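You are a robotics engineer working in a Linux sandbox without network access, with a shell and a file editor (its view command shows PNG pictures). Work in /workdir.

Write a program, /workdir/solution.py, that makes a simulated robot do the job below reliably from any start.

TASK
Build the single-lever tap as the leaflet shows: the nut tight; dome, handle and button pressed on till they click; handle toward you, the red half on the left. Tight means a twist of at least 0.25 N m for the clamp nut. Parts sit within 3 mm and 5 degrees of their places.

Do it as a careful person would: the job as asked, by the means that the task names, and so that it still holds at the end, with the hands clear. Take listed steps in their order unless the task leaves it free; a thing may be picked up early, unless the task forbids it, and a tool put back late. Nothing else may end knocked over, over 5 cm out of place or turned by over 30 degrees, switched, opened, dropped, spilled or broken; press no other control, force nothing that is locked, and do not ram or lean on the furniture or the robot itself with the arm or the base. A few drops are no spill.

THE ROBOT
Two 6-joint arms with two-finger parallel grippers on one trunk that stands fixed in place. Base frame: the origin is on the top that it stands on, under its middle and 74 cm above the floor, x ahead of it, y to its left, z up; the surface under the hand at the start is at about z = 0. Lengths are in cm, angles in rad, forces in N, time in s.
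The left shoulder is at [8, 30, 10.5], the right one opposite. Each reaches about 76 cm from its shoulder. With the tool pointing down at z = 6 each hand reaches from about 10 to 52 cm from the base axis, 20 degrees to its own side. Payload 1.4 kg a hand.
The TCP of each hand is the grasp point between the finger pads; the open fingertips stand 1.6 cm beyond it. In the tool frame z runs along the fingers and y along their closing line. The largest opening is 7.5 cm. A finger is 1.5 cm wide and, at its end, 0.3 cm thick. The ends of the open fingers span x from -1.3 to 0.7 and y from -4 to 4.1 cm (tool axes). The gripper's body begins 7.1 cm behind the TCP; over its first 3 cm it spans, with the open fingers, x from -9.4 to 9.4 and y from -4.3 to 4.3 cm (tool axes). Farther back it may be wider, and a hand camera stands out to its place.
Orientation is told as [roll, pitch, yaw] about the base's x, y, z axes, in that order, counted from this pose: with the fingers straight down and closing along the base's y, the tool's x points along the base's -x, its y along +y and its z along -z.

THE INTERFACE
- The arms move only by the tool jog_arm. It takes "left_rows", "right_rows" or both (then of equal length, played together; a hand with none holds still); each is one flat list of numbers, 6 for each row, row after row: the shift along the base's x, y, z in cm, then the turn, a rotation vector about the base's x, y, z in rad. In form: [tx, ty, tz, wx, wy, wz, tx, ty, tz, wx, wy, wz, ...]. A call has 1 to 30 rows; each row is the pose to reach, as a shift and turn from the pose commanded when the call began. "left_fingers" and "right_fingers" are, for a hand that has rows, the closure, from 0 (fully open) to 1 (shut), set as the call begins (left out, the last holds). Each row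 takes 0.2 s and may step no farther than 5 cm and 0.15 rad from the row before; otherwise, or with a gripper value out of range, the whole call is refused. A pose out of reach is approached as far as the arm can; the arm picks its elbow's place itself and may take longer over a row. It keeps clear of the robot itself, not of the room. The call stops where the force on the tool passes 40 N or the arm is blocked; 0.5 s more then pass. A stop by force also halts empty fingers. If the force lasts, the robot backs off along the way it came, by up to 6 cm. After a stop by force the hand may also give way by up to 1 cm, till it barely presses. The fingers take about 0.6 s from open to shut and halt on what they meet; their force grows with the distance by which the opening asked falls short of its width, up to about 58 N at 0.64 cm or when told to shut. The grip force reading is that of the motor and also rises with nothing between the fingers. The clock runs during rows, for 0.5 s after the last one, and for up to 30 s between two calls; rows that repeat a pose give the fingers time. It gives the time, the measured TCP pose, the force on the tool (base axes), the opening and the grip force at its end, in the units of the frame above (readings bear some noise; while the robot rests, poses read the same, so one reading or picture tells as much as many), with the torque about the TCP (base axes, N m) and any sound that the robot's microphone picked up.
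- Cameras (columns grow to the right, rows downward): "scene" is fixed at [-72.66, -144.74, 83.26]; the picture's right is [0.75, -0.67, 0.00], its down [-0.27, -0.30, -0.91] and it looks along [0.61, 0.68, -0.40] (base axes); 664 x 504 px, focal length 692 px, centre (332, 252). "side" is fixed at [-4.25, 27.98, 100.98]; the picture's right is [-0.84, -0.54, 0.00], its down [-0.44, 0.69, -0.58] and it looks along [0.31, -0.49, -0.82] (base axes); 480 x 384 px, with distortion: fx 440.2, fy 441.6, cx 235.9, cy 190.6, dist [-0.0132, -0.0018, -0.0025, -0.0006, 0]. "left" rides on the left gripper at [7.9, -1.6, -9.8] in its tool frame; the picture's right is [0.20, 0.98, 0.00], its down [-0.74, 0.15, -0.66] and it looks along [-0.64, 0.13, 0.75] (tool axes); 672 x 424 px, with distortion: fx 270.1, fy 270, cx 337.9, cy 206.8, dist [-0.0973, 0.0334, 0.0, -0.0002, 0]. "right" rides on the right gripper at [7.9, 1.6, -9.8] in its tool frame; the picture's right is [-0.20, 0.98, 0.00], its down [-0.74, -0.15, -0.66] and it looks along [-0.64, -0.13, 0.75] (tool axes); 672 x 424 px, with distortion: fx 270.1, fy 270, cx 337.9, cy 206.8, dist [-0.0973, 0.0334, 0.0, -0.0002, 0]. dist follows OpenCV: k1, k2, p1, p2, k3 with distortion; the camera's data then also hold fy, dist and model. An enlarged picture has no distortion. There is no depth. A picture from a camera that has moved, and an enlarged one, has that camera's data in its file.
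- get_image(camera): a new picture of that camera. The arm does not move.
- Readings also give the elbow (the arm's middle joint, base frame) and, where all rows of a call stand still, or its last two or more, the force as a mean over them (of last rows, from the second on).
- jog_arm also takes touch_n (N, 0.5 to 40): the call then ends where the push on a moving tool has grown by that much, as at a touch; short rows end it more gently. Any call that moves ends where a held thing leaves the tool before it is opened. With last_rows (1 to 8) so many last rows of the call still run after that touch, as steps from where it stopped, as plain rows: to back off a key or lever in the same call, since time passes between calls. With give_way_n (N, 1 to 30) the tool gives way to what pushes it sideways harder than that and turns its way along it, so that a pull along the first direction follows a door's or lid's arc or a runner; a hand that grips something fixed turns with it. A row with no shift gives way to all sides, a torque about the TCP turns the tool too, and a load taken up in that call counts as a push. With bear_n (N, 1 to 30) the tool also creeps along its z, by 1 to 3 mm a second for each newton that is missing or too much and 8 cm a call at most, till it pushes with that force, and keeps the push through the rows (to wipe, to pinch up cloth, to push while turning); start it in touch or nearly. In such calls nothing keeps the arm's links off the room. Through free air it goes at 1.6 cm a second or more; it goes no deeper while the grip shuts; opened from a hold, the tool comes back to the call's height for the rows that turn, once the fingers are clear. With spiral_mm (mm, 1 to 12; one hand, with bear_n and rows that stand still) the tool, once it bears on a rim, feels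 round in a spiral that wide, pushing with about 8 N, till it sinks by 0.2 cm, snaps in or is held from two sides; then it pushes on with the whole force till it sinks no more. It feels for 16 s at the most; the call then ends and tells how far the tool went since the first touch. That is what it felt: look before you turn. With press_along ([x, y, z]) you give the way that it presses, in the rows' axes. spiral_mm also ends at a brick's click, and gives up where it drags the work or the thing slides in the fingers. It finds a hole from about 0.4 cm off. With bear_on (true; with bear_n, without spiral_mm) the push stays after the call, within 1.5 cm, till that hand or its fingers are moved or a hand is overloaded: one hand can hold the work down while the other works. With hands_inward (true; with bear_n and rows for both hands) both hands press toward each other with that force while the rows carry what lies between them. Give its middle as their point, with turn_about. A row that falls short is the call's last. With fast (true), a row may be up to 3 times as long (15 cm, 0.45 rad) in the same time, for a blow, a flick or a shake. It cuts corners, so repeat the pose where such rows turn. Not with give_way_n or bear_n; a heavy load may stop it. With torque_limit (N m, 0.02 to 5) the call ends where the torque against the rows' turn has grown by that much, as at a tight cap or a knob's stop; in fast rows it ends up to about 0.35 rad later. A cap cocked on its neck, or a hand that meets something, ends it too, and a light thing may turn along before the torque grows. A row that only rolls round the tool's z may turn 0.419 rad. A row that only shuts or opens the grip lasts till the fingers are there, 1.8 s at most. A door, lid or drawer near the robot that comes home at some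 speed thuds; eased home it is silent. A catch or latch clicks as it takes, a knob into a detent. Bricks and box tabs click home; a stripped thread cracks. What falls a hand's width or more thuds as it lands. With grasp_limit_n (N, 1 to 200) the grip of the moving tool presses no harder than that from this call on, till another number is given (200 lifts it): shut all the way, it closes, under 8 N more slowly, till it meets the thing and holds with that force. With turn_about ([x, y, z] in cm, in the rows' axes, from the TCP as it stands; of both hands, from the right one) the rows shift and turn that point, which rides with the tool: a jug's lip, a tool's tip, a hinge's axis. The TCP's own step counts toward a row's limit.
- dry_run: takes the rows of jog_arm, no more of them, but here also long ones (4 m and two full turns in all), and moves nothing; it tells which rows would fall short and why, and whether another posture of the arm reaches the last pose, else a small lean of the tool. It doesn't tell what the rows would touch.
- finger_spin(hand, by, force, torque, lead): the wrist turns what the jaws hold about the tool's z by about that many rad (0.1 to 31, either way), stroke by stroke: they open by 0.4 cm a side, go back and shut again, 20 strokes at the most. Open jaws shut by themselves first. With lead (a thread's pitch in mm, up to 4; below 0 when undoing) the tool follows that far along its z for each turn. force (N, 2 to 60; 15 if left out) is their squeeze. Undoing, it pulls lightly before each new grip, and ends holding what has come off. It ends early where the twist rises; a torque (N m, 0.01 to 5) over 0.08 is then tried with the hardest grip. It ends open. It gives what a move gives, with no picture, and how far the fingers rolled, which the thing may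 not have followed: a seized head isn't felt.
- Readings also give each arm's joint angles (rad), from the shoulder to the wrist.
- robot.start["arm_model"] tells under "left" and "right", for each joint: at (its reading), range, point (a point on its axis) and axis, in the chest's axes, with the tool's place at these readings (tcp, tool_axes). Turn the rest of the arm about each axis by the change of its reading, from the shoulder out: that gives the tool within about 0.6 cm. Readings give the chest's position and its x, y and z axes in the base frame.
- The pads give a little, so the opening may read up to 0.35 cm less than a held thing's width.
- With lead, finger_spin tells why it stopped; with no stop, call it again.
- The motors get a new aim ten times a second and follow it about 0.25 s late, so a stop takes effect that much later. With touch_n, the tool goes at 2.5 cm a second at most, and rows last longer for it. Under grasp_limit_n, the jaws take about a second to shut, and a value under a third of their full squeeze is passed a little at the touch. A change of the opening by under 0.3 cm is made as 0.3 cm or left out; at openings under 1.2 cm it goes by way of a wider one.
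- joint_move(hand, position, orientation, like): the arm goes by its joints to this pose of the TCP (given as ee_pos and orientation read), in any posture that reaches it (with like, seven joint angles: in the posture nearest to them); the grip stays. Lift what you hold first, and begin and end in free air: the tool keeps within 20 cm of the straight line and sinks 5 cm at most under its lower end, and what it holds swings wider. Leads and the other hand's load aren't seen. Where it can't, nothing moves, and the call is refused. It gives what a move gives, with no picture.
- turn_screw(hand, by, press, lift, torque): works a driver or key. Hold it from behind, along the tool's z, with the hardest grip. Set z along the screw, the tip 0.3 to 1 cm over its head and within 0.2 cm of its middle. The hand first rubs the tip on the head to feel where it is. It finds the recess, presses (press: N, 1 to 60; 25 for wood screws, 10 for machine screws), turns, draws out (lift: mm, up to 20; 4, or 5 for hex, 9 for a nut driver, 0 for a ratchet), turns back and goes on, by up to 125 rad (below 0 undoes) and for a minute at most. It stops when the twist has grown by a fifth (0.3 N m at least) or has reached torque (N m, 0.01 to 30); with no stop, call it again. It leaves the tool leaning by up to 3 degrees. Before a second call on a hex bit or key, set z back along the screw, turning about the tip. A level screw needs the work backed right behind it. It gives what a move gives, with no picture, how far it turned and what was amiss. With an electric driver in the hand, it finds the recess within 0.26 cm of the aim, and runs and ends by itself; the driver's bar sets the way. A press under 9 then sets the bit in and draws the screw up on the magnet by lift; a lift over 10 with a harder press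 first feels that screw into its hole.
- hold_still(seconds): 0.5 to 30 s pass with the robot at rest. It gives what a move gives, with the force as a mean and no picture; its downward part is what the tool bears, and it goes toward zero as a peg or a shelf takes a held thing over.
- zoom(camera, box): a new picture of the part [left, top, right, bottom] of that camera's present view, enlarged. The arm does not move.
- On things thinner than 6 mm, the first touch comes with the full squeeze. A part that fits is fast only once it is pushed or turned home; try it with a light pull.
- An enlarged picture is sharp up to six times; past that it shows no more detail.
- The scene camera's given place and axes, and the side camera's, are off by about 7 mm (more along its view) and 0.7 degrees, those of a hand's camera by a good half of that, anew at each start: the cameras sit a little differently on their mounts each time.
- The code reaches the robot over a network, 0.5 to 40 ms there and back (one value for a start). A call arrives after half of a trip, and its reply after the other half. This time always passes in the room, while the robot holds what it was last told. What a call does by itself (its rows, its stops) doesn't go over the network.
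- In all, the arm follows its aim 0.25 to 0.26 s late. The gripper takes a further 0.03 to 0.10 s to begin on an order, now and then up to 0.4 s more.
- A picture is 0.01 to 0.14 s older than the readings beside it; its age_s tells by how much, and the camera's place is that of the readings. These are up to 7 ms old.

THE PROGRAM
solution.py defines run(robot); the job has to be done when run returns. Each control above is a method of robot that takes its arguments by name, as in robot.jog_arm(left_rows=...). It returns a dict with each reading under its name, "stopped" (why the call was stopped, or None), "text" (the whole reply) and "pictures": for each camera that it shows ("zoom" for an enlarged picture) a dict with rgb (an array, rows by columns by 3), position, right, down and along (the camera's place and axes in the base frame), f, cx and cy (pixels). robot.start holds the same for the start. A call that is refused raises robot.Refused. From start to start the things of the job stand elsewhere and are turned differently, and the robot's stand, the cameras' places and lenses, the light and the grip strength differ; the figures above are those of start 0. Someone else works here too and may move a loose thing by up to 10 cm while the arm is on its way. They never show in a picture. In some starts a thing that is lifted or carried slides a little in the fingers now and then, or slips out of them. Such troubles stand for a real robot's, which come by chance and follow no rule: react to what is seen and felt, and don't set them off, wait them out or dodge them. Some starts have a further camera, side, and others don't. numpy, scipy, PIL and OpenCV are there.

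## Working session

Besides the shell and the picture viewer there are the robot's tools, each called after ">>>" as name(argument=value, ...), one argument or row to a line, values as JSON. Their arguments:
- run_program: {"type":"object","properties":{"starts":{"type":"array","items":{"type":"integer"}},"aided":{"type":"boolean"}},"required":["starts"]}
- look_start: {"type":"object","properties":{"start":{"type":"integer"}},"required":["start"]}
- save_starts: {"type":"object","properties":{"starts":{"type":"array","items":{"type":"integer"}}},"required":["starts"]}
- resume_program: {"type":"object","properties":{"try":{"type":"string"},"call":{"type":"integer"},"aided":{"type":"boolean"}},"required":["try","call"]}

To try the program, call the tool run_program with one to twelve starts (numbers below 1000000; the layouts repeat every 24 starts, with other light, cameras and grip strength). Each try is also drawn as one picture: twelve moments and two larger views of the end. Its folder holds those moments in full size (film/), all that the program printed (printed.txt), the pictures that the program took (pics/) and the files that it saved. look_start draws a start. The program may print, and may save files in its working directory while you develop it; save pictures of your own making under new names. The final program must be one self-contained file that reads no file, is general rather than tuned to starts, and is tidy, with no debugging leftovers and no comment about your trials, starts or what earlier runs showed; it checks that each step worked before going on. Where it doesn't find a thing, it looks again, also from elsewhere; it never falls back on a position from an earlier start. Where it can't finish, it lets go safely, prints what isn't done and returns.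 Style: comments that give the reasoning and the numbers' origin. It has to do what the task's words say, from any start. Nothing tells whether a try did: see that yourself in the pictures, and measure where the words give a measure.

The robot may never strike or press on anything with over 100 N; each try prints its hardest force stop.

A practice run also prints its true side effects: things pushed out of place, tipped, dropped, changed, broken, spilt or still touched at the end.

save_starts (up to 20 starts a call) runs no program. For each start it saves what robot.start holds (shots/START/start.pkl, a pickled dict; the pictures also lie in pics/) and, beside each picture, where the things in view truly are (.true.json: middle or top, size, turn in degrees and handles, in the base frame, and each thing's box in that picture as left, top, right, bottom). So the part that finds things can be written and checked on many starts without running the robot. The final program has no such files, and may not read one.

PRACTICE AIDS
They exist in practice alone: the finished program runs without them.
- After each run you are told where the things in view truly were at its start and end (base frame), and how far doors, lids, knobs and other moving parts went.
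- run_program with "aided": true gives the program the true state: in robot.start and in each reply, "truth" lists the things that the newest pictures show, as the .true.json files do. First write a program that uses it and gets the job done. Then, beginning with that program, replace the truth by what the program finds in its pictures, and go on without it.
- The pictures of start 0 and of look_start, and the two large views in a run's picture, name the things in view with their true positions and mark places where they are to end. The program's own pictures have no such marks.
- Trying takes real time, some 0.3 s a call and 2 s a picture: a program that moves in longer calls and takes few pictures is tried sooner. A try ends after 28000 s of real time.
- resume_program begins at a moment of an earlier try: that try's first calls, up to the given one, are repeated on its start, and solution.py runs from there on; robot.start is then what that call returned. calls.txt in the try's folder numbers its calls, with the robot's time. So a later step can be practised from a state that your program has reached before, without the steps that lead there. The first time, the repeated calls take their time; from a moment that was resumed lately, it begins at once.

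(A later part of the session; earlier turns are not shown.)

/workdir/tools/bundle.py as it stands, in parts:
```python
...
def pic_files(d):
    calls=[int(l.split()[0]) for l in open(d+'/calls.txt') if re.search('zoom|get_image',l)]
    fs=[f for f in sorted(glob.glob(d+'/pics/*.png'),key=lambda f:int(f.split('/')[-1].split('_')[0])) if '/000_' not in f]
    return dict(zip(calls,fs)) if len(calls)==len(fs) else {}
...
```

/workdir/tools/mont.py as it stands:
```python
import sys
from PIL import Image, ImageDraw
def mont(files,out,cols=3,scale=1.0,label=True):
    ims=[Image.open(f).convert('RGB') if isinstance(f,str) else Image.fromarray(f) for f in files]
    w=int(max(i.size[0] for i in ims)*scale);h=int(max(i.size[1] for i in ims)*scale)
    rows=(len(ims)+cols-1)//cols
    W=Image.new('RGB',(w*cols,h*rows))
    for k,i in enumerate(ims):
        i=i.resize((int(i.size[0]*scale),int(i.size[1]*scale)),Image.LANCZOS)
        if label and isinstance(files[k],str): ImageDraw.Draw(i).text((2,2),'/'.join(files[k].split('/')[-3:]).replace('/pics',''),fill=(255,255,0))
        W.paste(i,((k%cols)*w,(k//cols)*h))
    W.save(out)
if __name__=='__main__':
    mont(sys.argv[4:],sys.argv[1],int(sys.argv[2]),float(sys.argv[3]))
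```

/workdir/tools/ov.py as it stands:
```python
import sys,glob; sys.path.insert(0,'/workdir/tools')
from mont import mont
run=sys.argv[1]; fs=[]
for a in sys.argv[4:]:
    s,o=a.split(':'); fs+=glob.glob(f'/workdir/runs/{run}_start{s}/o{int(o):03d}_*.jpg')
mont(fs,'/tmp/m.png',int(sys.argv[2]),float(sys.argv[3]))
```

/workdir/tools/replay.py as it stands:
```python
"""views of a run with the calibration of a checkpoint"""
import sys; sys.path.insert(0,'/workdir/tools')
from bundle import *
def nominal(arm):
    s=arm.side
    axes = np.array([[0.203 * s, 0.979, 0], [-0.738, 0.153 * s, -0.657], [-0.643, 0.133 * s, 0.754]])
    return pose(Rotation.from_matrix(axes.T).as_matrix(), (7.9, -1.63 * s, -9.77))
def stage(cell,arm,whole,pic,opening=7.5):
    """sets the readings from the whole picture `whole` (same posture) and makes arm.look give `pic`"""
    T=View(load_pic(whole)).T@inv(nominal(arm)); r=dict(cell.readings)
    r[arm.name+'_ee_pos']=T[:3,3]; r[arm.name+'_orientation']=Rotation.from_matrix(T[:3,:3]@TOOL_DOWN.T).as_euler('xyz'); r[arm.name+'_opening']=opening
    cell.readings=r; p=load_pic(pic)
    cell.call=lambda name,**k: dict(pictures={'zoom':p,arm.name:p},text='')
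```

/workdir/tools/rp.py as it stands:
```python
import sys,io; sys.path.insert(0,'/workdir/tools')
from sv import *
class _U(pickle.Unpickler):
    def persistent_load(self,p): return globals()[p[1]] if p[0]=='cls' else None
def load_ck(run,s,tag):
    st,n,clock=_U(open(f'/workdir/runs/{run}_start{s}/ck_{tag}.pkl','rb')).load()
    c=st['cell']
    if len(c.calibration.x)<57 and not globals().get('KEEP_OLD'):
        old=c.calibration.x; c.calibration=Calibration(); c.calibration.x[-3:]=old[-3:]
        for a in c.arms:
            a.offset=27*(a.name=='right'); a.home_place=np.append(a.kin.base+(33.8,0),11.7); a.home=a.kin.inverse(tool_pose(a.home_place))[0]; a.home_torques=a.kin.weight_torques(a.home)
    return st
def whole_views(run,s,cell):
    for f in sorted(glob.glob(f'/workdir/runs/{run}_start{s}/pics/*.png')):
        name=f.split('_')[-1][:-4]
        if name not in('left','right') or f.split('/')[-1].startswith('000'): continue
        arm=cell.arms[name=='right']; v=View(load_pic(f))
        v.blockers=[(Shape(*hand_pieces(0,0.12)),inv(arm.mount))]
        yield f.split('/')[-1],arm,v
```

```bash
cd /workdir; python tools/ov.py 037 2 1.0 52:3 52:10 52:17 52:29; grep -n "base ring\|spout" runs/023_start4/out.txt | head -20; ls -d runs/*_start28 runs/*_start4
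```

```text
6:[6 5s]    offers spout ['0.73/0.71 off 1', '0.49/0.67 off 1']
7:[7 5s]    fit spout score 0.69 n 236 surprise 0 [-0.58  0.32 -0.23  0.31 -0.19 -0.44] col 0.71 share 0.93 EX q 0.70 range 34 off 0.6 yaw -1 o4
8:[8 5s]    fit spout score 0.49 n 284 surprise 1 [ 0.6  -0.63  0.24 -1.45 -0.75 -1.76] col 0.62 share 0.93 EX q 0.46 range 35 off 0.5 yaw -77 o5
12:[10 5s]    offers base ring ['0.56/0.61 off 0']
13:[11 5s]    fit base ring score 0.89 n 402 surprise 1 [ 0.05  0.01  0.02  0.03 -0.19  0.1 ] col 0.59 share 0.58 EX q 0.59 range 41 off 0.1 yaw 135 o8
20:[14 5s] SCAN left [-0.   -0.39  1.73  1.51  1.56 -0.01] missing ['base ring', 'nut', 'dome', 'peg board'] o12
21:[15 5s] SCAN right [ 0.   -0.4   1.74  1.5   1.57 -0.  ] missing ['base ring', 'nut', 'dome', 'peg board'] o13
22:[15 5s] SURVEY ['base ring', 'glide ring']
23:[17 11s] SCAN left [-0.   -0.41  1.76  1.49  1.57 -0.01] missing ['base ring', 'nut', 'dome', 'peg board'] o14
27:[21 14s] SCAN left [-0.3  -0.41  1.77  1.49  1.57 -0.  ] missing ['base ring', 'nut', 'dome'] o17
28:[23 17s]    offers base ring ['0.54/0.77 off 42', '0.54/0.60 off 1']
29:[24 17s]    fit base ring score 0.46 n 1004 surprise 2 [ 0.01 -0.21 -0.2   0.31 -0.08 -0.29] col 0.79 share 1.00 EX q 0.45 range 43 off 42.0 yaw 136 o18
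30:[25 17s]    fit base ring score 0.87 n 405 surprise 0 [ 0.07  0.03  0.02 -0.02 -0.07 -0.41] col 0.53 share 0.57 EX q 0.54 range 40 off 0.5 yaw 135 o19
35:[27 17s] SCAN left [ 0.29 -0.24  1.84  1.53  1.57 -0.01] missing ['base ring'] o22
36:[29 20s]    offers base ring ['0.52/0.63 off 0']
37:[30 20s]    fit base ring score 0.83 n 481 surprise 0 [-0.03 -0.05  0.02  0.01 -0.07  0.2 ] col 0.63 share 0.59 EX q 0.58 range 38 off 0.4 yaw 135 o23
38:[30 20s] SCAN left [-0.59 -0.24  1.85  1.53  1.57  0.  ] missing ['base ring'] o24
39:[32 23s] SCAN left [-0.31 -0.24  1.84  1.53  1.57 -0.  ] missing ['base ring'] o25
41:[32 23s] ===== advance base ring
42:[32 23s] plan base ring left cost 1.1 final lean 0.36 open 7.5 at [40.6  35.33] target [ 0.    0.    1.8  -2.88]
runs/015_start4
runs/018_start4
runs/023_start4
runs/033_start28
```

View /tmp/m.png

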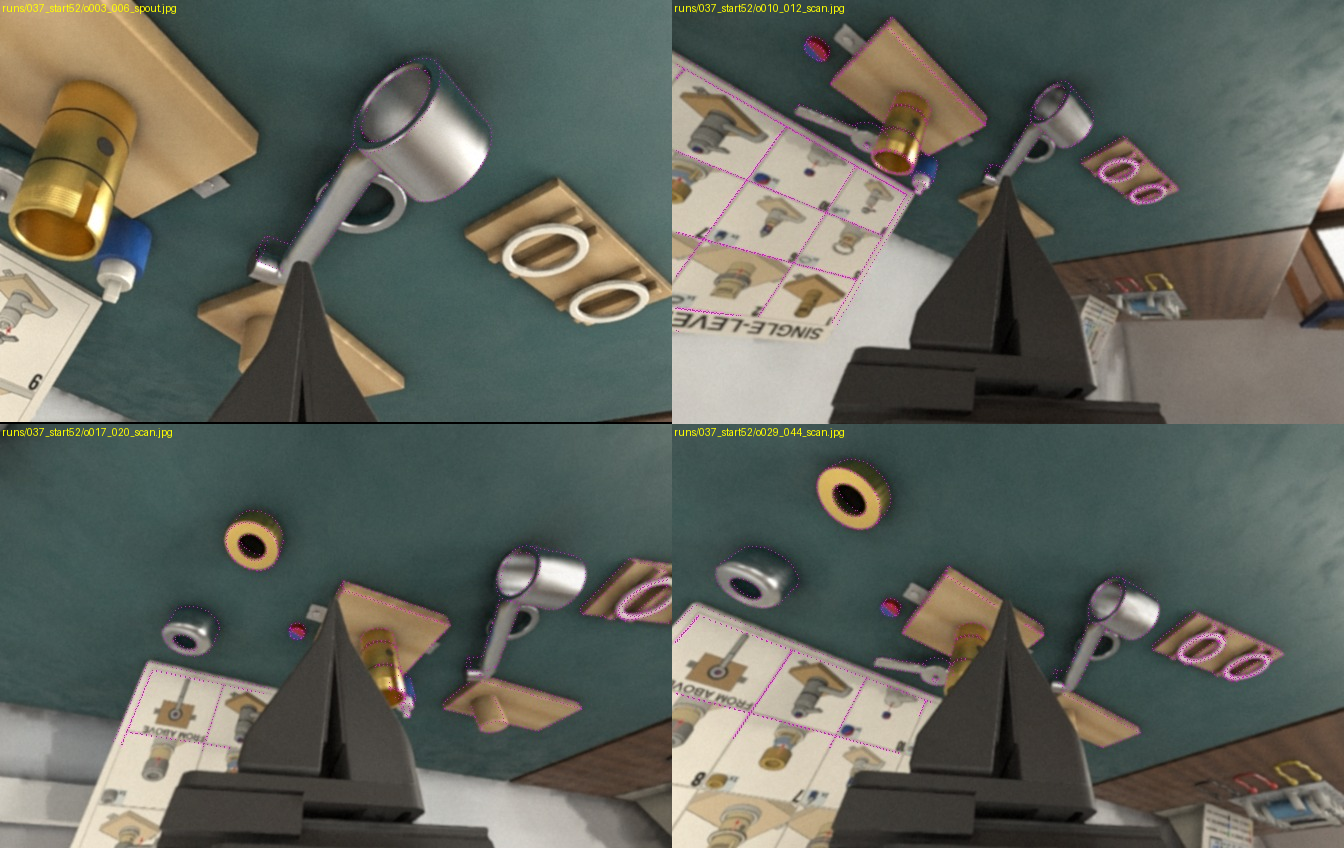

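```bash
cd /workdir; cat tools/bundle.py; cat exp/dev.py | head -150; cat exp/full.py | head -60
```

```text
"""in-hand pictures of a kind, with the pose in camera axes"""
import sys,re; sys.path.insert(0,'/workdir/tools')
from rp import *
def pic_files(d):
    calls=[int(l.split()[0]) for l in open(d+'/calls.txt') if re.search('zoom|get_image',l)]
    fs=[f for f in sorted(glob.glob(d+'/pics/*.png'),key=lambda f:int(f.split('/')[-1].split('_')[0])) if '/000_' not in f]
    return dict(zip(calls,fs)) if len(calls)==len(fs) else {}
def in_hand_views(kind,runs,per=3):
    out=[]
    for d in runs:
        run,s=d.split('/')[-1].split('_start')
        try: cell=load_ck(run,s,'p1')['cell']; W=[json.loads(l) for l in open(d+'/weigh.txt')]
        except Exception: continue
        P=pic_files(d)
        L=open(d+'/out.txt').read().splitlines(); got=[]; g=None
        for i,l in enumerate(L):
            n=int(l[1:].split()[0]) if l.startswith('[') else 0
            if 'gripped True' in l: g=n; op=float(l.split()[4])
            if 'LET_GO' in l or 'SETBACK' in l: g=None
            if g and 'fit %s score'%kind in l and not any(n==x[0] for x in got):
                w=[w for w in W if w['kind']==kind and w['n']>g]
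                if w: got.append((n,g,op,w[0]))
        for g in sorted({x[1] for x in got}):
            for n,_,op,w in [x for x in got if x[1]==g][:per]:
                if n not in P: continue
                arm=cell.arms[w['arm']=='right']; v=View(load_pic(P[n]),arm.mount)
                v.blockers=[(Shape(*hand_pieces(op,0.12)),inv(arm.mount))]
                out.append(dict(name=f'{run}_{s}_{n}',grip=f'{run}_{s}_{g}',view=v,T=np.array(w['in_hand']),op=op,arm=w['arm']))
    return out
def draw(view,shape,T,spacing=4):
    im=view.rgb.copy(); e=view.edge_points(shape,T,spacing)
    im=cv2.resize(im,None,fx=2,fy=2,interpolation=cv2.INTER_CUBIC)
    for (u,v),s in zip(e['uv'],e['strong']): cv2.circle(im,(int((2*u+0.5)*16),int((2*v+0.5)*16)),14,(255,0,255) if s else (0,255,0),-1,cv2.LINE_AA,4)
    return im
def edge_ids(view,shape,T,spacing):
    """edge_points plus the vertex pair and share of each point"""
    e=view.edge_points(shape,T,spacing)
    if len(e['P'])==0: return e
    A,B=shape.vertices[shape.edges[:,0]],shape.vertices[shape.edges[:,1]]
    d=B-A; t=np.clip(((e['P'][:,None]-A)*d).sum(2)/np.maximum((d*d).sum(1),1e-12),0,1)
    k=np.linalg.norm(A+t[...,None]*d-e['P'][:,None],axis=2).argmin(1)
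    e['a'],e['b'],e['t']=shape.edges[k,0],shape.edges[k,1],t[np.arange(len(k)),k][:,None]
    return e
def adjust(V,make,p0,sigma,reaches=(8,6,5,4,3,3,2,2),cov=None,verbose=True):
    names=list(p0); p=np.array([p0[k] for k in names],float); pp=p.copy(); S=np.diag(1/np.array([sigma[k] for k in names])**2)
    for v in V: v.setdefault('T0',v['T'].copy())
    cov=cov if cov is not None else np.diag(np.array([0.3,0.05,0.3,0.02,0.06,0.04])**2); K=np.linalg.inv(cov)
    for reach in reaches:
        shape=Shape(*make(dict(zip(names,p))))
        dV=np.array([(np.concatenate([x[0] for x in make(dict(zip(names,p+1e-4*np.eye(len(p))[j])))])-shape.vertices)/1e-4 for j in range(len(p))])
        H=S.copy(); g=-S@(p-pp); back=[]; sc=[]
        for v in V:
            view=v['view']; T=v['T']; e=edge_ids(view,shape,T,4.)
            if len(e['P'])<30: continue
            r=max(2,int(round(reach*view.f/600)))
            off,clear=nearest_edges(view,e['uv'],e['normal'],r)
            W=apply(T,e['P']); J=pixel_jacobian(view,W,e['normal'],T[:3,3])
            dP=dV[:,e['a']]*(1-e['t'])+dV[:,e['b']]*e['t']
            Jp=np.einsum('jnk,nk->nj',dP@T[:3,:3].T,J[:,:3])
            wt=np.where(e['strong'],1,.4); w=wt*clear/(1+(off/(0.3*r))**2)/4
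            v['score']=(wt*np.minimum(clear/.4,1)*(abs(off)<view.tolerance)).sum()/wt.sum(); sc.append(v['score'])
            A=J.T@(J*w[:,None])+K; B=J.T@(Jp*w[:,None]); a=J.T@(w*off)-K@gap(T,v['T0'])
            Ai=np.linalg.inv(A); H+=Jp.T@(Jp*w[:,None])-B.T@Ai@B; g+=Jp.T@(w*off)-B.T@Ai@a; back.append((v,Ai,B,a))
        dp=np.linalg.solve(H,g); p+=dp
        for v,Ai,B,a in back: v['T']=nudged(v['T'],Ai@(a-B@dp))
        if verbose: print(reach,'score %.3f'%np.mean(sc),' '.join(f'{k}={x:.3f}' for k,x in zip(names,p)))
    print('sd',' '.join(f'{k}={x:.3f}' for k,x in zip(names,np.sqrt(np.diag(np.linalg.inv(H))))))
    return dict(zip(names,p))
import pickle, os, time, sys, json, glob
np.set_printoptions(precision=2,suppress=True,linewidth=200)
START=int(os.getcwd().split('start')[-1].split('_')[0]) if 'start' in os.getcwd() else 0
_out=open('out.txt','w'); _S={'n':0,'k':0,'cell':None}
def say(*a):
    c=_S['cell']; print('[%d %.0fs]'%(_S['n'],c.readings['clock'] if c else 0),*a,file=_out,flush=True)
def g6(d): return np.r_[d[:3],np.degrees(d[3:])].round(2)
_call=Cell.call
def call(self,name,**k):
    _S['cell']=self; r=_call(self,name,**k); _S['n']+=1
    if 'truth' in r: _S['truth']=r['truth']
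    extra=[l for l in r['text'].splitlines() if not l.startswith(('left_','right_','chest','clock','left joints','right joints'))]
    if extra and name not in('zoom','get_image','dry_run'): say('  TEXT',name,' | '.join(extra)[:300])
    return r
Cell.call=call
def overlay(view,bodies,tag):
    im=view.rgb.copy()
    for sh,T in bodies:
        e=view.edge_points(sh,T,4)
        for (u,v) in e['uv']:
            im[int(v+.5),int(u+.5)]=(255,0,255)
    _S['k']+=1; cv2.imwrite('o%03d_%03d_%s.jpg'%(_S['k'],_S['n'],tag),im[...,::-1],[cv2.IMWRITE_JPEG_QUALITY,92])
def logged(name,show):
    f=globals()[name]
    def g(*a,**k):
        r=f(*a,**k); show(r,*a,**k); return r
    globals()[name]=g
def keep(view,sh,f,name,text=''):
    say('   fit',name,'score %.2f n %d surprise %.0f'%(f.score,f.count,f.surprise),g6(gap(f.T,f.prior)),text,'o%d'%(_S['k']+1))
    overlay(view,[(sh,f.T)],name.replace(' ',''))
def miss(kind,T):
    c=lambda T: apply(T,(7.6,0,4.5)) if kind=='spout' else apply(T,(7,0,0)) if kind=='peg board' else T[:3,3]
    L=[true_pose_of(t) for t in saved_truth(START) if KINDS[t['name']]==kind]
    if not L: return 0,0
    B=min(L,key=lambda B:norm(c(B)-c(T)))
    if kind=='spout' and abs(B[2,2])<.5: return norm((c(B)-c(T))[:2]),math.degrees(tilt_of(T)-tilt_of(B))
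    return norm((c(B)-c(T))[:2]),math.degrees(wrap(math.atan2(T[1,0],T[0,0])-math.atan2(B[1,0],B[0,0])))
_search=search; _S['quiet']=0
def search(view,shape,poses,covariance,others=(),keep_=2,**k):
    f=_search(view,shape,poses,covariance,others,k.get('keep',keep_))
    if not _S['quiet']: keep(view,shape,f,next((k[0] for k,s in _shapes.items() if s is shape),'tap'))
    return f
def quiet(name):
    f=globals()[name]
    def g(*a,**k):
        _S['quiet']+=1
        try: return f(*a,**k)
        finally: _S['quiet']-=1
    globals()[name]=g
quiet('examine'); quiet('check_known'); quiet('search_by_hub')
logged('search_by_hub',lambda f,view,kind,*a: keep(view,shape_of(kind),f,kind))
logged('rated',lambda f,sight,kind,fit,*a: hasattr(f,'view') and keep(f.view,shape_of(kind),f,kind,'col %.2f share %.2f EX q %.2f range %.0f off %.1f yaw %.0f'%(f.colour,f.share,f.quality,norm(f.T[:3,3]-f.view.eye),*miss(kind,f.T))))
logged('offers',lambda r,cell,arm,sight,kind,rests: r and say('   offers',kind,['%.2f/%.2f off %.0f'%(f.quality,f.colour,miss(kind,f.T)[0]) for f in r]))
def _known(r,cell,arm,sight): _S['sight']=sight
logged('check_known',_known)
def _scan(r,cell,arm,*a,**k):
    v=_S['sight'].view; b=v.blockers; v.blockers=b[:2]
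    overlay(v,[(sh,v.T@A) for sh,A in b[2:]],'scan')
    say('SCAN',arm.name,arm.read_angles(),'missing',[t.kind for t in cell.things if not t.sure],'o%d'%_S['k'])
logged('scan',_scan)
KINDS={'base ring':'base ring','glide ring':'glide ring','tap spout':'spout','tap cartridge':'cartridge','clamp nut':'nut','dome cover':'dome','tap handle':'handle','red and blue button':'button','single-lever tap leaflet':'leaflet','peg board':'peg board','ribbed board':'ribbed board'}
def true_pose_of(t):
    k=KINDS[t['name']]; c=np.array(t['centre']); yaw=math.radians(t['yaw'])
    if k=='leaflet': return flat_pose(c[0],c[1],0,yaw)@flat_pose(0,-9.65,0,-math.pi/2)
    if k=='peg board': return flat_pose(c[0],c[1],0,yaw)@flat_pose(7,0,0,math.pi)
    if k=='ribbed board': return flat_pose(c[0],c[1],0,yaw)
    R=rot([0,0,yaw-math.pi/2])
    if k=='spout':
        R=R@rot([0,math.radians(t['tilt']),0]); return pose(R,c-R@[7.6,0,4.5])
    if k=='handle': c=c-R@[3.1,0,0]
    return pose(R,(c[0],c[1],t['foot_top_z'][0]))
def saved_truth(s):
    T={}
    for f in glob.glob(f'/workdir/shots/{s%24}/pics/*.true.json'):
        for t in json.load(open(f))['things']: T[(t['name'],tuple(t['centre']))]=t
    return list(T.values())
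def show_truth(name=''):
    for t in _S.get('truth',[]):
        if name in t['name']: say('   TRUE',t['name'],t['centre'],'yaw',t['yaw'],'tilt',t['tilt'],t['foot_top_z'])
import io
class _P(pickle.Pickler):
    def persistent_id(self,o):
        if isinstance(o,type) and globals().get(o.__name__) is o: return ('cls',o.__name__)
        if o is _S.get('robot'): return ('robot',)
class _U(pickle.Unpickler):
    def persistent_load(self,p): return globals()[p[1]] if p[0]=='cls' else _S['robot']
def checkpoint(tag,state):
    with open('ck_%s.pkl'%tag,'wb') as f: _P(f).dump((state,_S['n'],_S['cell'].readings['clock']))
    say('CHECKPOINT',tag,'call',_S['n'])
def resumed(robot):
    """the state of the checkpoint named in /workdir/resume.txt, if this is a resumed try"""
    _S['robot']=robot
    if robot.start.get('clock',1)==0: return None
    state,_S['n'],clock=_U(open('/workdir/'+open('/workdir/resume.txt').read().strip(),'rb')).load()
    return state
def wrap_method(cls,name,after):
    f=getattr(cls,name)
    def g(self,*a,**k):
        r=f(self,*a,**k); after(r,self,*a,**k); return r
    setattr(cls,name,g)
def announced(name,text):
    f=globals()[name]
    def g(*a,**k):
        say(name.upper(),text(*a,**k)); return f(*a,**k)
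    globals()[name]=g
TRUE_NAME={v:k for k,v in KINDS.items()}
def truth(kind): show_truth(TRUE_NAME[kind])
def plan_text(p):
    return '%s %s cost %.1f %s lean %.2f open %.1f at %s target %s'%(p.thing.kind,p.arm.name,p.cost,'VIA' if p.target is None else 'final',tilt_of(-p.grasp),p.opening,p.thing.T[:2,3],'' if p.target is None else np.r_[p.target[:3,3],yaw_of(p.target)])
logged('best_plan',lambda r,*a: say('plan',plan_text(r)))
announced('grip',lambda cell,plan: plan_text(plan))
logged('grip',lambda r,cell,plan: say('gripped',r,plan.arm.opening,plan.arm.reading('grasp_force'),plan.arm.read_angles(),g6(gap(inv(plan.arm.in_hand),plan.grasp)) if r else ''))
logged('locate',lambda r,cell,arm,thing,whole: (say('located',thing.kind,'off %.2f'%r,cell.pose_of(thing)[:3,3]),truth(thing.kind)))
logged('inspect',lambda r,cell,arm,thing,*a: (say('inspected',thing.kind,r,g6(gap(cell.stack[thing],np.eye(4)))),truth(thing.kind)))
logged('examine',lambda f,cell,arm,kind,*a: 'locate' in (sys._getframe(2).f_code.co_name,sys._getframe(3).f_code.co_name) and keep(f.view,shape_of(kind),f,kind,'LOCATE'))
logged('look_in_hand',lambda r,cell,arm: truth(arm.held.kind))
announced('put_down',lambda cell,arm: arm.held.kind)
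logged('choose_place',lambda r,cell,arm: say('place',r[:3,3],'tilt %.2f yaw %.2f'%(tilt_of(r),yaw_of(r)),'tool lean %.2f'%tilt_of(-r@inv(arm.in_hand))))
announced('let_go',lambda cell,arm,on_tap=None: '%s %s'%(arm.held.kind,(arm.true_pose()@arm.in_hand)[:3,3]))
announced('swivel',lambda cell,step,yaw: '%s %.2f'%(step.kind,yaw))
announced('survey',lambda cell,wanted,tries: [t.kind for t in wanted][:2])
logged('go_to_view',lambda r,cell,arm,thing,*a: say('view',thing.kind,arm.name,arm.true_pose()[:3,3],'lean %.2f'%tilt_of(-arm.true_pose())))
wrap_method(Arm,'steady',lambda r,self,*a: say('  steady',g6(r)))
def fstate(self):
    return 'z %.2f %s F %s M %s op %.2f'%(self.height,g6(gap(self.arm.held_pose,self.goal(self.height)))[[0,1,3,4,5]],self.arm.reading('ft_force'),self.arm.reading('wrist_torque'),self.arm.opening)
wrap_method(Fitting,'see',lambda r,self,*a,**k: say('  see',fstate(self)))
wrap_method(Fitting,'play',lambda r,self,h,f=0,t=0,**k: say('  play to %.2f F %.0f turn %.2f:'%(np.ravel(h)[-1],np.ravel(f)[-1],np.ravel(t)[-1]),fstate(self)))
for _n in ('approach','slide_on','press','tighten','swivel'):
    def _w(n):
        f=getattr(Fitting,n)
        def g(self,*a):
            say(n.upper(),self.step.kind,*a); f(self,*a); say('done',n,self.step.secured); truth(self.step.kind)
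        setattr(Fitting,n,g)
    _w(_n)
_init=Setback.__init__
def _sb(self,*a): _init(self,*a); say('SETBACK',*a)
Setback.__init__=_sb
_persist=persist; _S['p']=0; _S['skip']=0
def persist(cell,step,action):
    _S['p']+=1
    if _S['p']<_S['skip']: return True
    checkpoint('p%d'%_S['p'],dict(cell=cell,p=_S['p']))
    say('CAL',cell.calibration.x[-3:],cell.calibration.x[:6]*100,cell.calibration.x[27:33]*100)
    say('=====',action.__name__,step.kind); r=_persist(cell,step,action); say('RESULT',action.__name__,step.kind,r,'whim',step.whim,'cpu %.0f'%time.process_time()); return r
_run=run
def run(robot):
    global Cell,wake_up,survey
    st=resumed(robot)
    if st:
        cell=_S['cell']=st['cell']; cell.readings=robot.start; _S['skip']=st['p']; real=survey
        cell.disturbed=True
        for s in cell.steps: s.__dict__.setdefault('whim',0.0)
        for t in cell.things:
            t.__dict__.setdefault('tumbled',False)
            if t.kind in open('/workdir/forget.txt').read().split(','): t.quality,t.tumbled,t.blur,t.T=0.0,True,5.0,flat_pose(t.T[0,3]+3,t.T[1,3]-2)
```

```bash
cd /workdir; cat src/g_cell.py src/k_handle.py
```

```text
# ------------------------------------------------------------- the workplace
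CLAMPED = spread(0.005, 0.0005)


class Thing:
    """Something on the table. T is its pose when last seen, `quality` how well that is borne out, and
    `blur` by how many cm it may be off; `rival` is set where another turn would look the same.
    It has `tumbled` if it fell or was let go tipped. `refuted` lists where a close look didn't find it,
    and `failures` the plans to take it that came to nothing.
    """
    # Right fits in enlarged pictures score about 0.7 to 0.95, wrong ones up to 0.6.
    SURE = 0.68

    def __init__(self, kind):
        self.kind, self.T, self.quality, self.blur = kind, None, 0.0, math.inf
        self.rival, self.tumbled, self.refuted, self.failures = False, False, [], []

    @property
    def sure(self):
        return self.quality >= self.SURE


class Cell:
    """The robot and what it knows of its surroundings."""

    def __init__(self, robot):
        self.robot, self.readings = robot, robot.start
        self.calibration = Calibration()
        self.arms = [Arm(self, name) for name in ("left", "right")]
        self.things = [Thing(kind) for kind in [*SOLIDS, "glide ring"] if kind != "tap"]
        self.leaflet = next(thing for thing in self.things if thing.kind == "leaflet")
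        # Till the work begins, things lie as they were laid out; later they may have fallen over.
        self.tap_found, self.disturbed = False, False
        self.walls, self.clicks, self.chance = [], 0, np.random.default_rng(0)
        self.steps = [Step(*row) for row in STEPS]
        self.stack = {}  # the parts that are on the tap, with their poses in its axes

    def call(self, name, **arguments):
        try:
            reply = getattr(self.robot, name)(**arguments)
        except self.robot.Refused as refusal:
            raise Setback(f"{name} was refused: {refusal}") from None
        if "left_ee_pos" in reply:
            self.readings = reply
        heard = [line for line in reply["text"].splitlines() if line.startswith("heard")]
        self.clicks += any("snap" in line or "click" in line for line in heard)
        return reply

    @property
    def tap(self):
        return self.calibration.tap_pose()

    def other(self, arm):
        return self.arms[arm is self.arms[0]]

    def step_for(self, kind):
        return next(step for step in self.steps if step.kind == kind)

    def pose_of(self, thing):
        return self.tap @ self.stack[thing] if thing in self.stack else thing.T

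    def loose(self, but=None):
        taken = [but, *(arm.held for arm in self.arms), *self.stack]
        return [thing for thing in self.things if thing.T is not None and thing not in taken]

    def standing(self, but=None):
        """(kind, pose) of all that stands on the table."""
        fitted = [(thing.kind, self.tap @ T) for thing, T in self.stack.items() if thing is not but]
        return [("tap", self.tap)] * self.tap_found + fitted + [(thing.kind, thing.T) for thing in self.loose(but)]

    def space(self, arm=None, but=None, other_at=None):
        """What an arm must keep clear of, the other arm included: where it is, or at the angles `other_at`."""
        solids = [s for kind, T in self.standing(but) for s in solids_at(kind, T)] + self.walls
        # Each arm stands on a plate.
        solids += [cuboid((-4.5, -10.5, 0), (4.5, 10.5, 2.2), flat_pose(*a.kin.base)) for a in self.arms]
        rods = list(MAST)
        if arm:
            other = self.other(arm)
            q = other.read_angles() if other_at is None else other_at
            rods += arm_rods(other, q)
            solids += [cuboid((-10.5, -7.5, -10), (2.5, 7.5, 2.6), other.true_pose(q)), capsule(*plate_zone(other.kin))]
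        return Space(solids + [capsule(a, b, r + 1.5) for a, b, r in rods])

    def tap_shapes(self, but=None):
        """The tap as far as it is built: one shape for all that is round its axis or fixed, and the
        (shape, pose) of tube, stem and lever, which may swivel and so tell nothing of its place."""
        parts = [(pieces_of(thing.kind, 48), T) for thing, T in self.stack.items() if thing is not but]
        return (Shape(*pieces_of("tap", 48), *(moved(pieces[0], T) for pieces, T in parts)),
                [(Shape(*pieces[1:]), self.tap @ T) for pieces, T in parts if pieces[1:]])

    # ---- measuring with a hand's camera
    def doubt(self, arm, T, freedom, on_tap=False):
        """Covariance of where a thing at T may seem to be: the arm's errors and its own freedom."""
        J = self.calibration.sensitivity(arm, T, on_tap)
        return J @ self.calibration.P @ J.T + freedom

    def learn(self, arm, view, fit, freedom, on_tap=False):
        """Corrects the calibration by the fit of a standing thing; gives its pose in the new frame."""
        in_camera, tap = inv(view.T) @ fit.T, self.tap
        J = self.calibration.sensitivity(arm, fit.prior, on_tap)
        self.calibration.update(J, J @ self.calibration.P @ J.T + freedom, gap(fit.T, fit.prior), fit.covariance)
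        # Loose things were placed by pictures that held the tap too, so they keep their places beside it.
        for thing in self.loose():
            thing.T = self.tap @ inv(tap) @ thing.T
        view.T = arm.true_pose() @ arm.mount
        return view.T @ in_camera

    def measure_tap(self, arm, view, but=None):
        shape, others = self.tap_shapes(but)
        others += [(shape_of(arm.held.kind), arm.held_pose)] if arm.held else []
        others += [(shape_of(but.kind), self.tap @ self.stack[but])] if but else []
        fit = search(view, shape, [self.tap], self.doubt(arm, self.tap, CLAMPED, True), others)
        if fit.score > 0.5 and fit.count >= 40 and fit.surprise < 40:
            self.learn(arm, view, fit, CLAMPED, True)

    def measure_held(self, arm, view):
        """Fits the held part; tells whether it shows.

        Between the pads it can shift, turn about their closing line, and roll about its axis or its
        tube. If it doesn't fit well where it was, it is looked for five times as far, and then swung round.
        Each fit starts from how the part was gripped, or lay after its last slide, so that the small
        errors of the fits can't add up.
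        """
        tool, kind = arm.true_pose(), arm.held.kind
        T = tool @ arm.as_gripped
        to_world = np.kron(np.eye(2), tool[:3, :3])
        to_world[:3, 3:] = np.cross(tool[:3, :3].T, T[:3, 3] - apply(tool, (0, 0, 1))).T
        by_tube = kind == "spout" and arm.held_width < 3
        roll = to_world[:, 3:] @ arm.as_gripped[:3, :3] @ (TUBE_AXES[:, 0] if by_tube else UP)

        def fit_within(scale, pivots, rolls):
            in_tool = np.diag(np.array([0.15 * scale, 0.03, 0.15 * scale, 0.01, 0.035 * scale, 0.01]) ** 2)
            rolled = 0.02 + 0.01 * scale + max(rolls) / 2
            covariance = to_world @ in_tool @ to_world.T + spread(0.02, 0.003) + np.outer(roll, roll) * rolled ** 2
            poses = [nudged(T, to_world[:, 4] * a + roll * b) for a in pivots for b in rolls]
            if kind in LEVERED and arm.held_width > 3 and scale == 1:
                return search_by_hub(view, kind, T, covariance)
            return search(view, shape_of(kind), poses, covariance, keep=2 + scale // 2)
        fit = near = fit_within(1, [0], [0])
        if fit.score < 0.75:
            # Only a tube or a lever shows a roll well enough to be followed far.
            rolls = np.arange(-2, 3) * 0.08 if kind in LEVERED else [0]
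            fit = fit.or_better(fit_within(5, np.arange(-4, 5) * 0.09, rolls))
        if fit.score < 0.55:
            fit = fit.or_better(fit_within(5, np.arange(-15, 16) * 0.09, [0]))
        if fit.score < 0.5 or fit.count < 40:
            return False
        arm.in_hand = inv(tool) @ fit.T
        if fit is not near or fit.surprise > 8:
            arm.as_gripped = arm.in_hand
        return True


# ------------------------------------------------------------ ways for an arm
def room(arm, q, balls, space):
    """The least gap between the arm at joint angles (..., 6) and anything else."""
    T, points = arm.chain(q)
    every = np.concatenate([carried(T, balls), link_balls(points)], -2)
    # The table's height is known better than the place of any thing, hence the 0.25 cm.
    table = (every[..., 2] - every[..., 3]).min(-1) + 0.25
    return np.minimum(np.minimum(space.clearance(every), table), own_clearance(arm.kin, q, balls))


def arm_balls(arm):
    balls = hand_balls(arm.opening)
    return balls if arm.held is None else np.concatenate([balls, part_balls(arm.held.kind, arm.in_hand)])


def tucked(arm, heading):
    """Joint angles with the hand drawn in high over the arm's foot; the heading counts toward the other arm."""
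    q = arm.kin.inverse(tool_pose((arm.kin.base[0] + 17, arm.kin.base[1], 21.5), 0, 0.35))[0]
    return np.r_[heading, q[1:]]


def path_through(arm, corners, pace):
    """Joint angles along a broken line, `pace` cm apart as measured at the tool and the wrist."""
    fine = np.concatenate([np.linspace(a, b, 12, endpoint=False) for a, b in zip(corners, corners[1:])]
                          + [[corners[-1]]])
    T, points = arm.kin.chain(fine)
    steps = np.maximum.reduce([np.linalg.norm(np.diff(T[:, :3, 3], axis=0), axis=1),
                               np.linalg.norm(np.diff(points[:, 3], axis=0), axis=1),
                               25 * np.abs(np.diff(fine, axis=0)).max(1)])
    way = np.r_[0, np.cumsum(steps + 1e-9)]
    at = way[-1] * eased(math.ceil(way[-1] / pace) + 3)
    return np.stack([np.interp(at, way, fine[:, j]) for j in range(6)], 1), way[-1]


def find_way(arm, goal):
    """Corners of a way in joint space to the angles `goal`: straight, or over raised and drawn-in postures."""
    start, space, balls = arm.read_angles(), arm.cell.space(arm), arm_balls(arm)
    ends = room(arm, np.array([start, goal]), balls, space)

    def via(q, rise, draw):
        q = q - rise * np.eye(6)[1]
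        return np.clip(q + draw * (np.r_[tucked(arm, q[0])[:5], q[5]] - q), *(arm.kin.limits + (0.06, -0.06)).T)

    def cost(corners):
        path, length = path_through(arm, corners, 2.0)
        gaps = room(arm, path, balls, space)
        if gaps.min() < min(0.6, ends.min() - 0.05):
            return math.inf
        # The soft arm trails and cuts corners by up to 2 cm, so narrower places count against a way.
        return length + 6 * (np.maximum(3.0 - gaps, 0) ** 2).sum()

    ways = [[start, goal]] + [[start, via(start, rise, draw), via(goal, rise, draw), goal]
                              for rise in (0.1, 0.22, 0.4, 0.65) for draw in (0, 0.5, 1)]
    ways += [[start, via(start, rise, 0), via(start, rise, 1), via(goal, rise, 1), via(goal, rise, 0), goal]
             for rise in (0.15, 0.4)]
    costs = [cost(way) for way in ways]
    chance = arm.cell.chance
    while min(costs) == math.inf and len(ways) < 400:
        middle = [via(q + chance.normal(0, 0.25, 6), *chance.uniform(0, (0.7, 1))) for q in (start, goal)]
        ways.append([start, *middle, goal])
        costs.append(cost(ways[-1]))
    if min(costs) == math.inf:
        raise Setback("no free way for the arm")
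    return ways[int(np.argmin(costs))]


def travel(arm, goal, opening=None):
    """Moves through free air to a true tool pose, or to joint angles."""
    goal = arm.angles(goal) if np.ndim(goal) == 2 else goal
    for _ in range(3):
        corners = [arm.aim, *find_way(arm, goal)[1:]]
        # 3.2 cm a row is 16 cm a second.
        if arm.run(path_through(arm, corners, 3.2)[0], opening) or np.abs(arm.read_angles() - goal).max() < 0.1:
            return
    raise Setback("the arm doesn't get to its place")


def parked(arm):
    """Joint angles with an arm drawn in and turned away from the middle, as far as there is room."""
    candidates = np.array([tucked(arm, a) for a in (-1.1, -0.8, -0.5, -0.2, -1.4, 0, 0.3, 0.6)])
    return candidates[np.minimum(room(arm, candidates, hand_balls(FULL_OPENING), arm.cell.space()), 4).argmax()]


def park(arm):
    goal = parked(arm)
    if np.abs(goal - arm.read_angles()).max() > 0.1:
        travel(arm, goal)
# ---------------------------------------------------------- taking and leaving
# A part on the tap has about 1 mm of play round the axis; its height and its turn are in question.
ON_TAP = spread((0.06, 0.06, 0.4), 0.025, 0.15)
# The fingers let go this much wider than the part.
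LETTING_GO = 1.4


def middle_of(cell, thing):
    return apply(cell.pose_of(thing), shape_of(thing.kind).middle)


def go_to_view(cell, arm, thing, near, whim, used=()):
    """Moves to a posture close to the angles `near` from which the camera sees a thing well, if there is one,
    and from another side than from the places `used`.

    A loose thing is seen steeply and with all that lies round it, with the fingers 10 cm over the
    table. A part on the tap is seen closer and more from the side, which shows its height.
    """
    closest, slant = (20, 0.9) if thing in cell.stack else (26, 0.55)
    point = middle_of(cell, thing)
    bearing = math.atan2(*(point[:2] - arm.kin.base)[::-1])
    poses = []
    for turn, lean in itertools.product(np.arange(-6, 7) * 0.3, (-0.15, 0.1, 0.35, 0.6)):
        T = tool_pose(point, bearing + turn, lean)
        poses += [shifted(T, point - apply(T @ arm.mount, (closest + farther) * unit((0, row, 1))))
                  for row in (-0.45, -0.2) for farther in (0, 4, 9, 15)]
    q, margin = arm.reach(np.array(poses))
    cameras = np.array(poses) @ arm.mount
    rays = cameras[:, :3, 3] - point
    sight_lines = point + unit(rays)[:, None] * np.array([4, 6, 8, 11, 14, 18])[:, None]
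    # All of the thing should be in the picture's upper half, which is free of the fingers.
    C = carried(np.linalg.inv(cameras), part_balls(thing.kind, cell.pose_of(thing)))
    cut_off = ((np.abs(C[..., 1] / C[..., 2] + 0.3) > 0.38) | (np.abs(C[..., 0] / C[..., 2]) > 1.1)).mean(1)
    cost = (0.6 * np.linalg.norm(q - near, axis=1) + 0.1 * np.linalg.norm(rays, axis=1) + 6 * cut_off
            + 1.5 * np.abs(np.arccos(unit(rays)[:, 2]) - slant) + whim * cell.chance.random(len(q))
            + 2 * ramp(cell.space(but=thing).distance(sight_lines).min(1), 1.5, -0.5))
    if thing in cell.stack and thing.kind in LEVERED:
        # From a side, a turn would look like a droop.
        cost += 2.5 * np.abs(unit(rays) @ cell.pose_of(thing)[:3, 1])
    for eye in used:
        cost += 6 * ramp(unit(rays[:, :2]) @ unit((eye - point)[:2]), math.cos(0.9), 1)
    gaps = room(arm, q, hand_balls(FULL_OPENING), cell.space(arm))
    cost = np.where((margin > 0.05) & (gaps > 2), cost + 0.5 * np.maximum(4 - gaps, 0), np.inf)
    if cost.min() < np.inf:
        travel(arm, q[cost.argmin()], FULL_OPENING)
    return cost.min() < np.inf


def inspect(cell, arm, thing, guesses=()):
    """Measures how a part sits on the tap, also trying `guesses` in the tap's axes; tells whether it shows."""
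    shape = shape_of(thing.kind)
    view = arm.look(middle_of(cell, thing), max(shape.radius + 1.5, 6 if guesses else 4.5))
    cell.measure_tap(arm, view, but=thing)
    tap, others = cell.tap_shapes(but=thing)
    poses = [cell.tap @ T for T in (cell.stack[thing], *guesses)]
    if thing.kind in LEVERED:
        poses += [cell.tap @ flat_pose(0, 0, 0, turn) @ cell.stack[thing] for turn in np.arange(-20, 21) * 0.03]
    fit = search(view, shape, poses, cell.doubt(arm, poses[0], ON_TAP, True), [(tap, cell.tap), *others], keep=4)
    if fit.score < 0.5 or fit.count < 40:
        return False
    T = cell.learn(arm, view, fit, ON_TAP, True)
    cell.stack[thing] = inv(cell.tap) @ T
    return True


def grounded(cell, spout):
    """The spout's pose with its hub on what lies under it: the peg's board or the table."""
    under = apply(spout.T, (0, 0, 2.4)) * (1, 1, 0) + 0.6 * UP
    ground = 1.2 * (cell.space(but=spout).distance(under) < 0)
    lowest = apply(spout.T, Shape(pieces_of("spout", 24)[0]).vertices)[:, 2].min()
    return shifted(spout.T, (ground - lowest) * UP)


def locate(cell, arm, thing, whole):
    """Finds a part's exact pose from where the hand is; gives by how many cm it was off, a turn
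    counted as the way of a fingertip 4 cm out.

    Only a picture that holds the `whole` spout tells its tilt where it lies on something. From right
    over it a part may be hidden; the look from the side has to do then.
    """
    kind, middle = thing.kind, pose(p=shape_of(thing.kind).middle)
    before = cell.pose_of(thing) @ middle
    if thing in cell.stack:
        if not inspect(cell, arm, thing) and whole:
            raise Setback(f"the {kind} doesn't show on the tap")
    else:
        T, shift = levelled(kind, thing.T), max(thing.blur / 2, 0.8)
        freedom = spread((shift, shift, 0.03), 0.004, 0.15)
        if kind == "spout" and cell.space(but=thing).clearance(part_balls(kind, T)) < 0.5:
            T, freedom = grounded(cell, thing), spread((shift, shift, 0.15), 0.08 if whole else 0.02, 0.1)
        others, rest = [(shape_of(k, 24), A) for k, A in cell.standing(thing)], rest_of(kind, T)
        guesses = [T]
        if whole and thing.tumbled and kind in LIDS and rest < 2:
            guesses.append(T @ inv(RESTS[kind][rest]) @ RESTS[kind][1 - rest])
        fit = max((examine(cell, arm, kind, guess, others, freedom) for guess in guesses), key=lambda f: f.support)
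        if fit.count < 60 and not whole:
            return 0.0
        # Chrome that mirrors the table may show only a third of its edges; its colours then have to agree.
        needed = 0.55 if fit.surprise > 12 else 0.3 if Sight(fit.view).agreement(kind, fit.T) > 0.75 else 0.42
        if fit.score < needed or fit.count < 60:
            thing.quality = 0.0
            thing.refuted.append(thing.T[:3, 3])
            raise Setback(f"the {kind} isn't where it was")
        # A fit that is far from its guess tells of a moved part, not of the arm's errors.
        thing.T = cell.learn(arm, fit.view, fit, freedom) if fit.surprise < 30 else fit.T
        thing.quality, thing.blur, thing.rival = max(thing.quality, fit.score), blur(cell, arm, thing.T), fit.rival
    off = gap(cell.pose_of(thing) @ middle, before)
    return max(norm(off[:3]), 4 * norm(off[3:]))


def look_over(cell, arm, thing, near, whim):
    """Looks at a part and its neighbours from a safe height; tells whether it lay where it was thought to."""
    park(cell.other(arm))
    used = []
    while len(used) < 3 and go_to_view(cell, arm, thing, near, whim, used):
        before = middle_of(cell, thing)
        used.append(scan(cell, arm).eye)
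        if norm(middle_of(cell, thing) - before) > 4:
            return False
        locate(cell, arm, thing, whole=True)
        if not thing.rival:
            break
    return True


def grip(cell, plan):
    """Takes a last look from over the part and shuts the fingers on it; False if it has moved."""
    arm, thing = plan.arm, plan.thing
    park(cell.other(arm))
    travel(arm, over(arm, cell.pose_of(thing) @ plan.grasp, HOVER), plan.opening)
    for _ in range(3):
        arm.steady(over(arm, cell.pose_of(thing) @ plan.grasp, HOVER))
        arm.take_up_load()
        off = locate(cell, arm, thing, whole=False)
        if off > 1.5:
            return False
        if off < 0.4:
            break
    T = cell.pose_of(thing) @ plan.grasp
    arm.settle(over(arm, T, 3), 0.15)
    for attempt in range(3):
        off = arm.steady(T)
        # Friction holds a stretched arm up by 0.4 cm at the most, and a fingertip may brush the table.
        if off[2] > (0.5 if attempt else 0.9):
            arm.line(over(arm, T, HOVER))
            raise Setback(f"the fingers met something on their way to the {thing.kind}")
        if norm(off[:3]) < 0.15:
            break
        arm.take_up_load()
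    arm.set_opening(0)
    # The pads give by up to 0.35 cm.
    if not plan.width - 0.5 < arm.opening < plan.width + 0.15:
        arm.set_opening(plan.opening)
        arm.line(over(arm, T, HOVER))
        raise Setback(f"the fingers didn't shut on the {thing.kind}")
    arm.held, arm.held_width = thing, arm.opening
    thing.quality, thing.rival, thing.tumbled = 1.0, False, False
    T = inv(arm.true_pose()) @ cell.pose_of(thing)
    # The fingers draw the part to their middle.
    arm.in_hand = arm.as_gripped = shifted(T, (0, -apply(T, plan.grasp[:3, 3])[1], 0))
    cell.stack.pop(thing, None)
    return True


def take(cell, planner, whim):
    """Grips a part as `planner` tells, planning anew after each look; gives the plan that it followed."""
    looked = set()
    for _ in range(9):
        plan = planner()
        arm, thing = plan.arm, plan.thing
        # A plan counts as failed till it has got through.
        thing.failures.append(plan)
        if (arm, thing) not in looked:
            near = arm.angles(cell.pose_of(thing) @ plan.grasp) if plan.cost < math.inf else arm.read_angles()
            if look_over(cell, arm, thing, near, whim):
                looked.add((arm, thing))
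        elif plan.cost == math.inf:
            raise Setback(f"no hand can get at the {thing.kind}")
        elif grip(cell, plan):
            thing.failures.clear()
            return plan
        else:
            looked.clear()
        thing.failures.pop()
    raise Setback(f"the {thing.kind} doesn't stay in its place")


def look_in_hand(cell, arm):
    shape = shape_of(arm.held.kind)
    cell.measure_held(arm, arm.look(apply(arm.held_pose, shape.middle), shape.radius + 1.5))


def lift(cell, arm):
    """Raises the held part. It may slide in the fingers, so it is its own rise that counts."""
    spout = arm.held.kind == "spout"
    arm.set_load(SPOUT_WEIGHT * spout)
    # The spout has to come off its peg.
    goal = arm.held_pose[2, 3] + HOVER + 1.5 * spout
    for _ in range(3):
        if goal - arm.held_pose[2, 3] > 0.8:
            arm.steady(over(arm, arm.true_pose(), goal - arm.held_pose[2, 3]))
            arm.take_up_load()
            look_in_hand(cell, arm)


def let_go(cell, arm, on_tap=None):
    """Opens the hand and draws it up. The part is left on the table, or at the pose `on_tap`."""
    arm.set_load(0.0)
    thing, tool = arm.held, arm.true_pose()
    arm.set_opening(arm.held_width + LETTING_GO + 0.15)
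    arm.held, rise = None, HOVER
    if on_tap is None:
        thing.T, thing.blur = levelled(thing.kind, tool @ arm.in_hand), 2.0
        thing.tumbled = tilt_of(tool @ arm.in_hand) > 0.3
    else:
        cell.stack[thing] = on_tap
        if norm(tool[:2, 3] - cell.tap[:2, 3]) < 4:
            rise = max(stack_top(cell) + 1.5 + TIP - tool[2, 3], 3)
    if abs(tool[2, 1]) > 0.2:
        # One finger is partly under the part, so the hand first draws back along the fingers.
        tool = tool @ pose(p=(0, 0, -2))
        arm.line(tool)
    arm.line(shifted(tool, rise * UP))


def choose_place(cell, arm):
    """The pose in which to let go of the held part: as level as may be, where it has the easiest way on."""
    thing = arm.held
    step = next(step for step in cell.steps if step.kind == thing.kind and step.thing not in cell.stack)
    detour, (poses, tipping) = Detour(cell, thing, step), releases(thing.kind)
    onward = np.where(detour.free, np.minimum(detour.lying, 50), np.inf)
    onward += (0.3 + step.whim) * cell.chance.random(onward.shape)
    balls, space = hand_balls(arm.held_width + 1), planning_space(cell, arm, thing)
    least, best, place = tipping + onward.min(1)[:, None], math.inf, None
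    for rest, k in zip(*np.unravel_index(least.argsort(None), least.shape)):
        if least[rest, k] < best - 0.5:
            tools = detour.places @ poses[rest, k] @ inv(arm.in_hand)
            cost = pose_cost(arm, [tools, over(arm, tools, HOVER)], balls, space) + tipping[rest, k] + onward[rest]
            if cost.min() < best:
                best, place = cost.min(), detour.places[cost.argmin()] @ poses[rest, k]
    if place is None:
        raise Setback(f"no place to put the {thing.kind} down")
    return place


def put_down(cell, arm):
    T = choose_place(cell, arm)
    travel(arm, shifted(T @ inv(arm.in_hand), HOVER * UP))
    look_in_hand(cell, arm)
    arm.settle(shifted(T @ inv(arm.in_hand), 2.5 * UP), 0.2)
    # The table is where the hand stays behind its command.
    for height in np.arange(0.8, -1.8, -0.5):
        if arm.steady(shifted(T @ inv(arm.in_hand), height * UP))[2] > 0.3:
            break
    let_go(cell, arm)
```

```bash
cd /workdir; cat tools/rp.py | head -60; cat > /tmp/t1.py <<'EOF'
import sys; sys.path.insert(0,'/workdir/tools')
from replay import *
import rp
d='/workdir/runs/037_start52'
P=pic_files(d); 
L=open(d+'/calls.txt').read().splitlines()
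print(L[:25])
print(list(P.items())[:20])
EOF
python /tmp/t1.py
```

```text
import sys,io; sys.path.insert(0,'/workdir/tools')
from sv import *
class _U(pickle.Unpickler):
    def persistent_load(self,p): return globals()[p[1]] if p[0]=='cls' else None
def load_ck(run,s,tag):
    st,n,clock=_U(open(f'/workdir/runs/{run}_start{s}/ck_{tag}.pkl','rb')).load()
    c=st['cell']
    if len(c.calibration.x)<57 and not globals().get('KEEP_OLD'):
        old=c.calibration.x; c.calibration=Calibration(); c.calibration.x[-3:]=old[-3:]
        for a in c.arms:
            a.offset=27*(a.name=='right'); a.home_place=np.append(a.kin.base+(33.8,0),11.7); a.home=a.kin.inverse(tool_pose(a.home_place))[0]; a.home_torques=a.kin.weight_torques(a.home)
    return st
def whole_views(run,s,cell):
    for f in sorted(glob.glob(f'/workdir/runs/{run}_start{s}/pics/*.png')):
        name=f.split('_')[-1][:-4]
        if name not in('left','right') or f.split('/')[-1].startswith('000'): continue
        arm=cell.arms[name=='right']; v=View(load_pic(f))
        v.blockers=[(Shape(*hand_pieces(0,0.12)),inv(arm.mount))]
        yield f.split('/')[-1],arm,v
['1 3.0 s jog_arm', '2 5.4 s jog_arm', '3 5.4 s get_image', '4 5.6 s zoom', '5 6.3 s zoom', '6 7.2 s zoom', '7 7.5 s zoom', '8 7.6 s zoom', '9 8.1 s zoom', '10 8.9 s zoom', '11 9.1 s zoom', '12 9.4 s zoom', '13 9.9 s get_image', '14 12.6 s jog_arm', '15 12.6 s get_image', '16 13.4 s zoom', '17 13.5 s zoom', '18 13.8 s zoom', '19 14.1 s zoom', '20 14.3 s zoom', '21 16.8 s jog_arm', '22 16.8 s get_image', '23 19.9 s jog_arm', '24 19.9 s get_image', '25 24.6 s jog_arm']
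[(3, '/workdir/runs/037_start52/pics/004_left.png'), (4, '/workdir/runs/037_start52/pics/005_zoom.png'), (5, '/workdir/runs/037_start52/pics/006_zoom.png'), (6, '/workdir/runs/037_start52/pics/007_zoom.png'), (7, '/workdir/runs/037_start52/pics/008_zoom.png'), (8, '/workdir/runs/037_start52/pics/009_zoom.png'), (9, '/workdir/runs/037_start52/pics/010_zoom.png'), (10, '/workdir/runs/037_start52/pics/011_zoom.png'), (11, '/workdir/runs/037_start52/pics/012_zoom.png'), (12, '/workdir/runs/037_start52/pics/013_zoom.png'), (13, '/workdir/runs/037_start52/pics/014_right.png'), (15, '/workdir/runs/037_start52/pics/017_left.png'), (16, '/workdir/runs/037_start52/pics/018_zoom.png'), (17, '/workdir/runs/037_start52/pics/019_zoom.png'), (18, '/workdir/runs/037_start52/pics/020_zoom.png'), (19, '/workdir/runs/037_start52/pics/021_zoom.png'), (20, '/workdir/runs/037_start52/pics/022_zoom.png'), (22, '/workdir/runs/037_start52/pics/024_left.png'), (24, '/workdir/runs/037_start52/pics/027_left.png'), (26, '/workdir/runs/037_start52/pics/029_right.png')]
```

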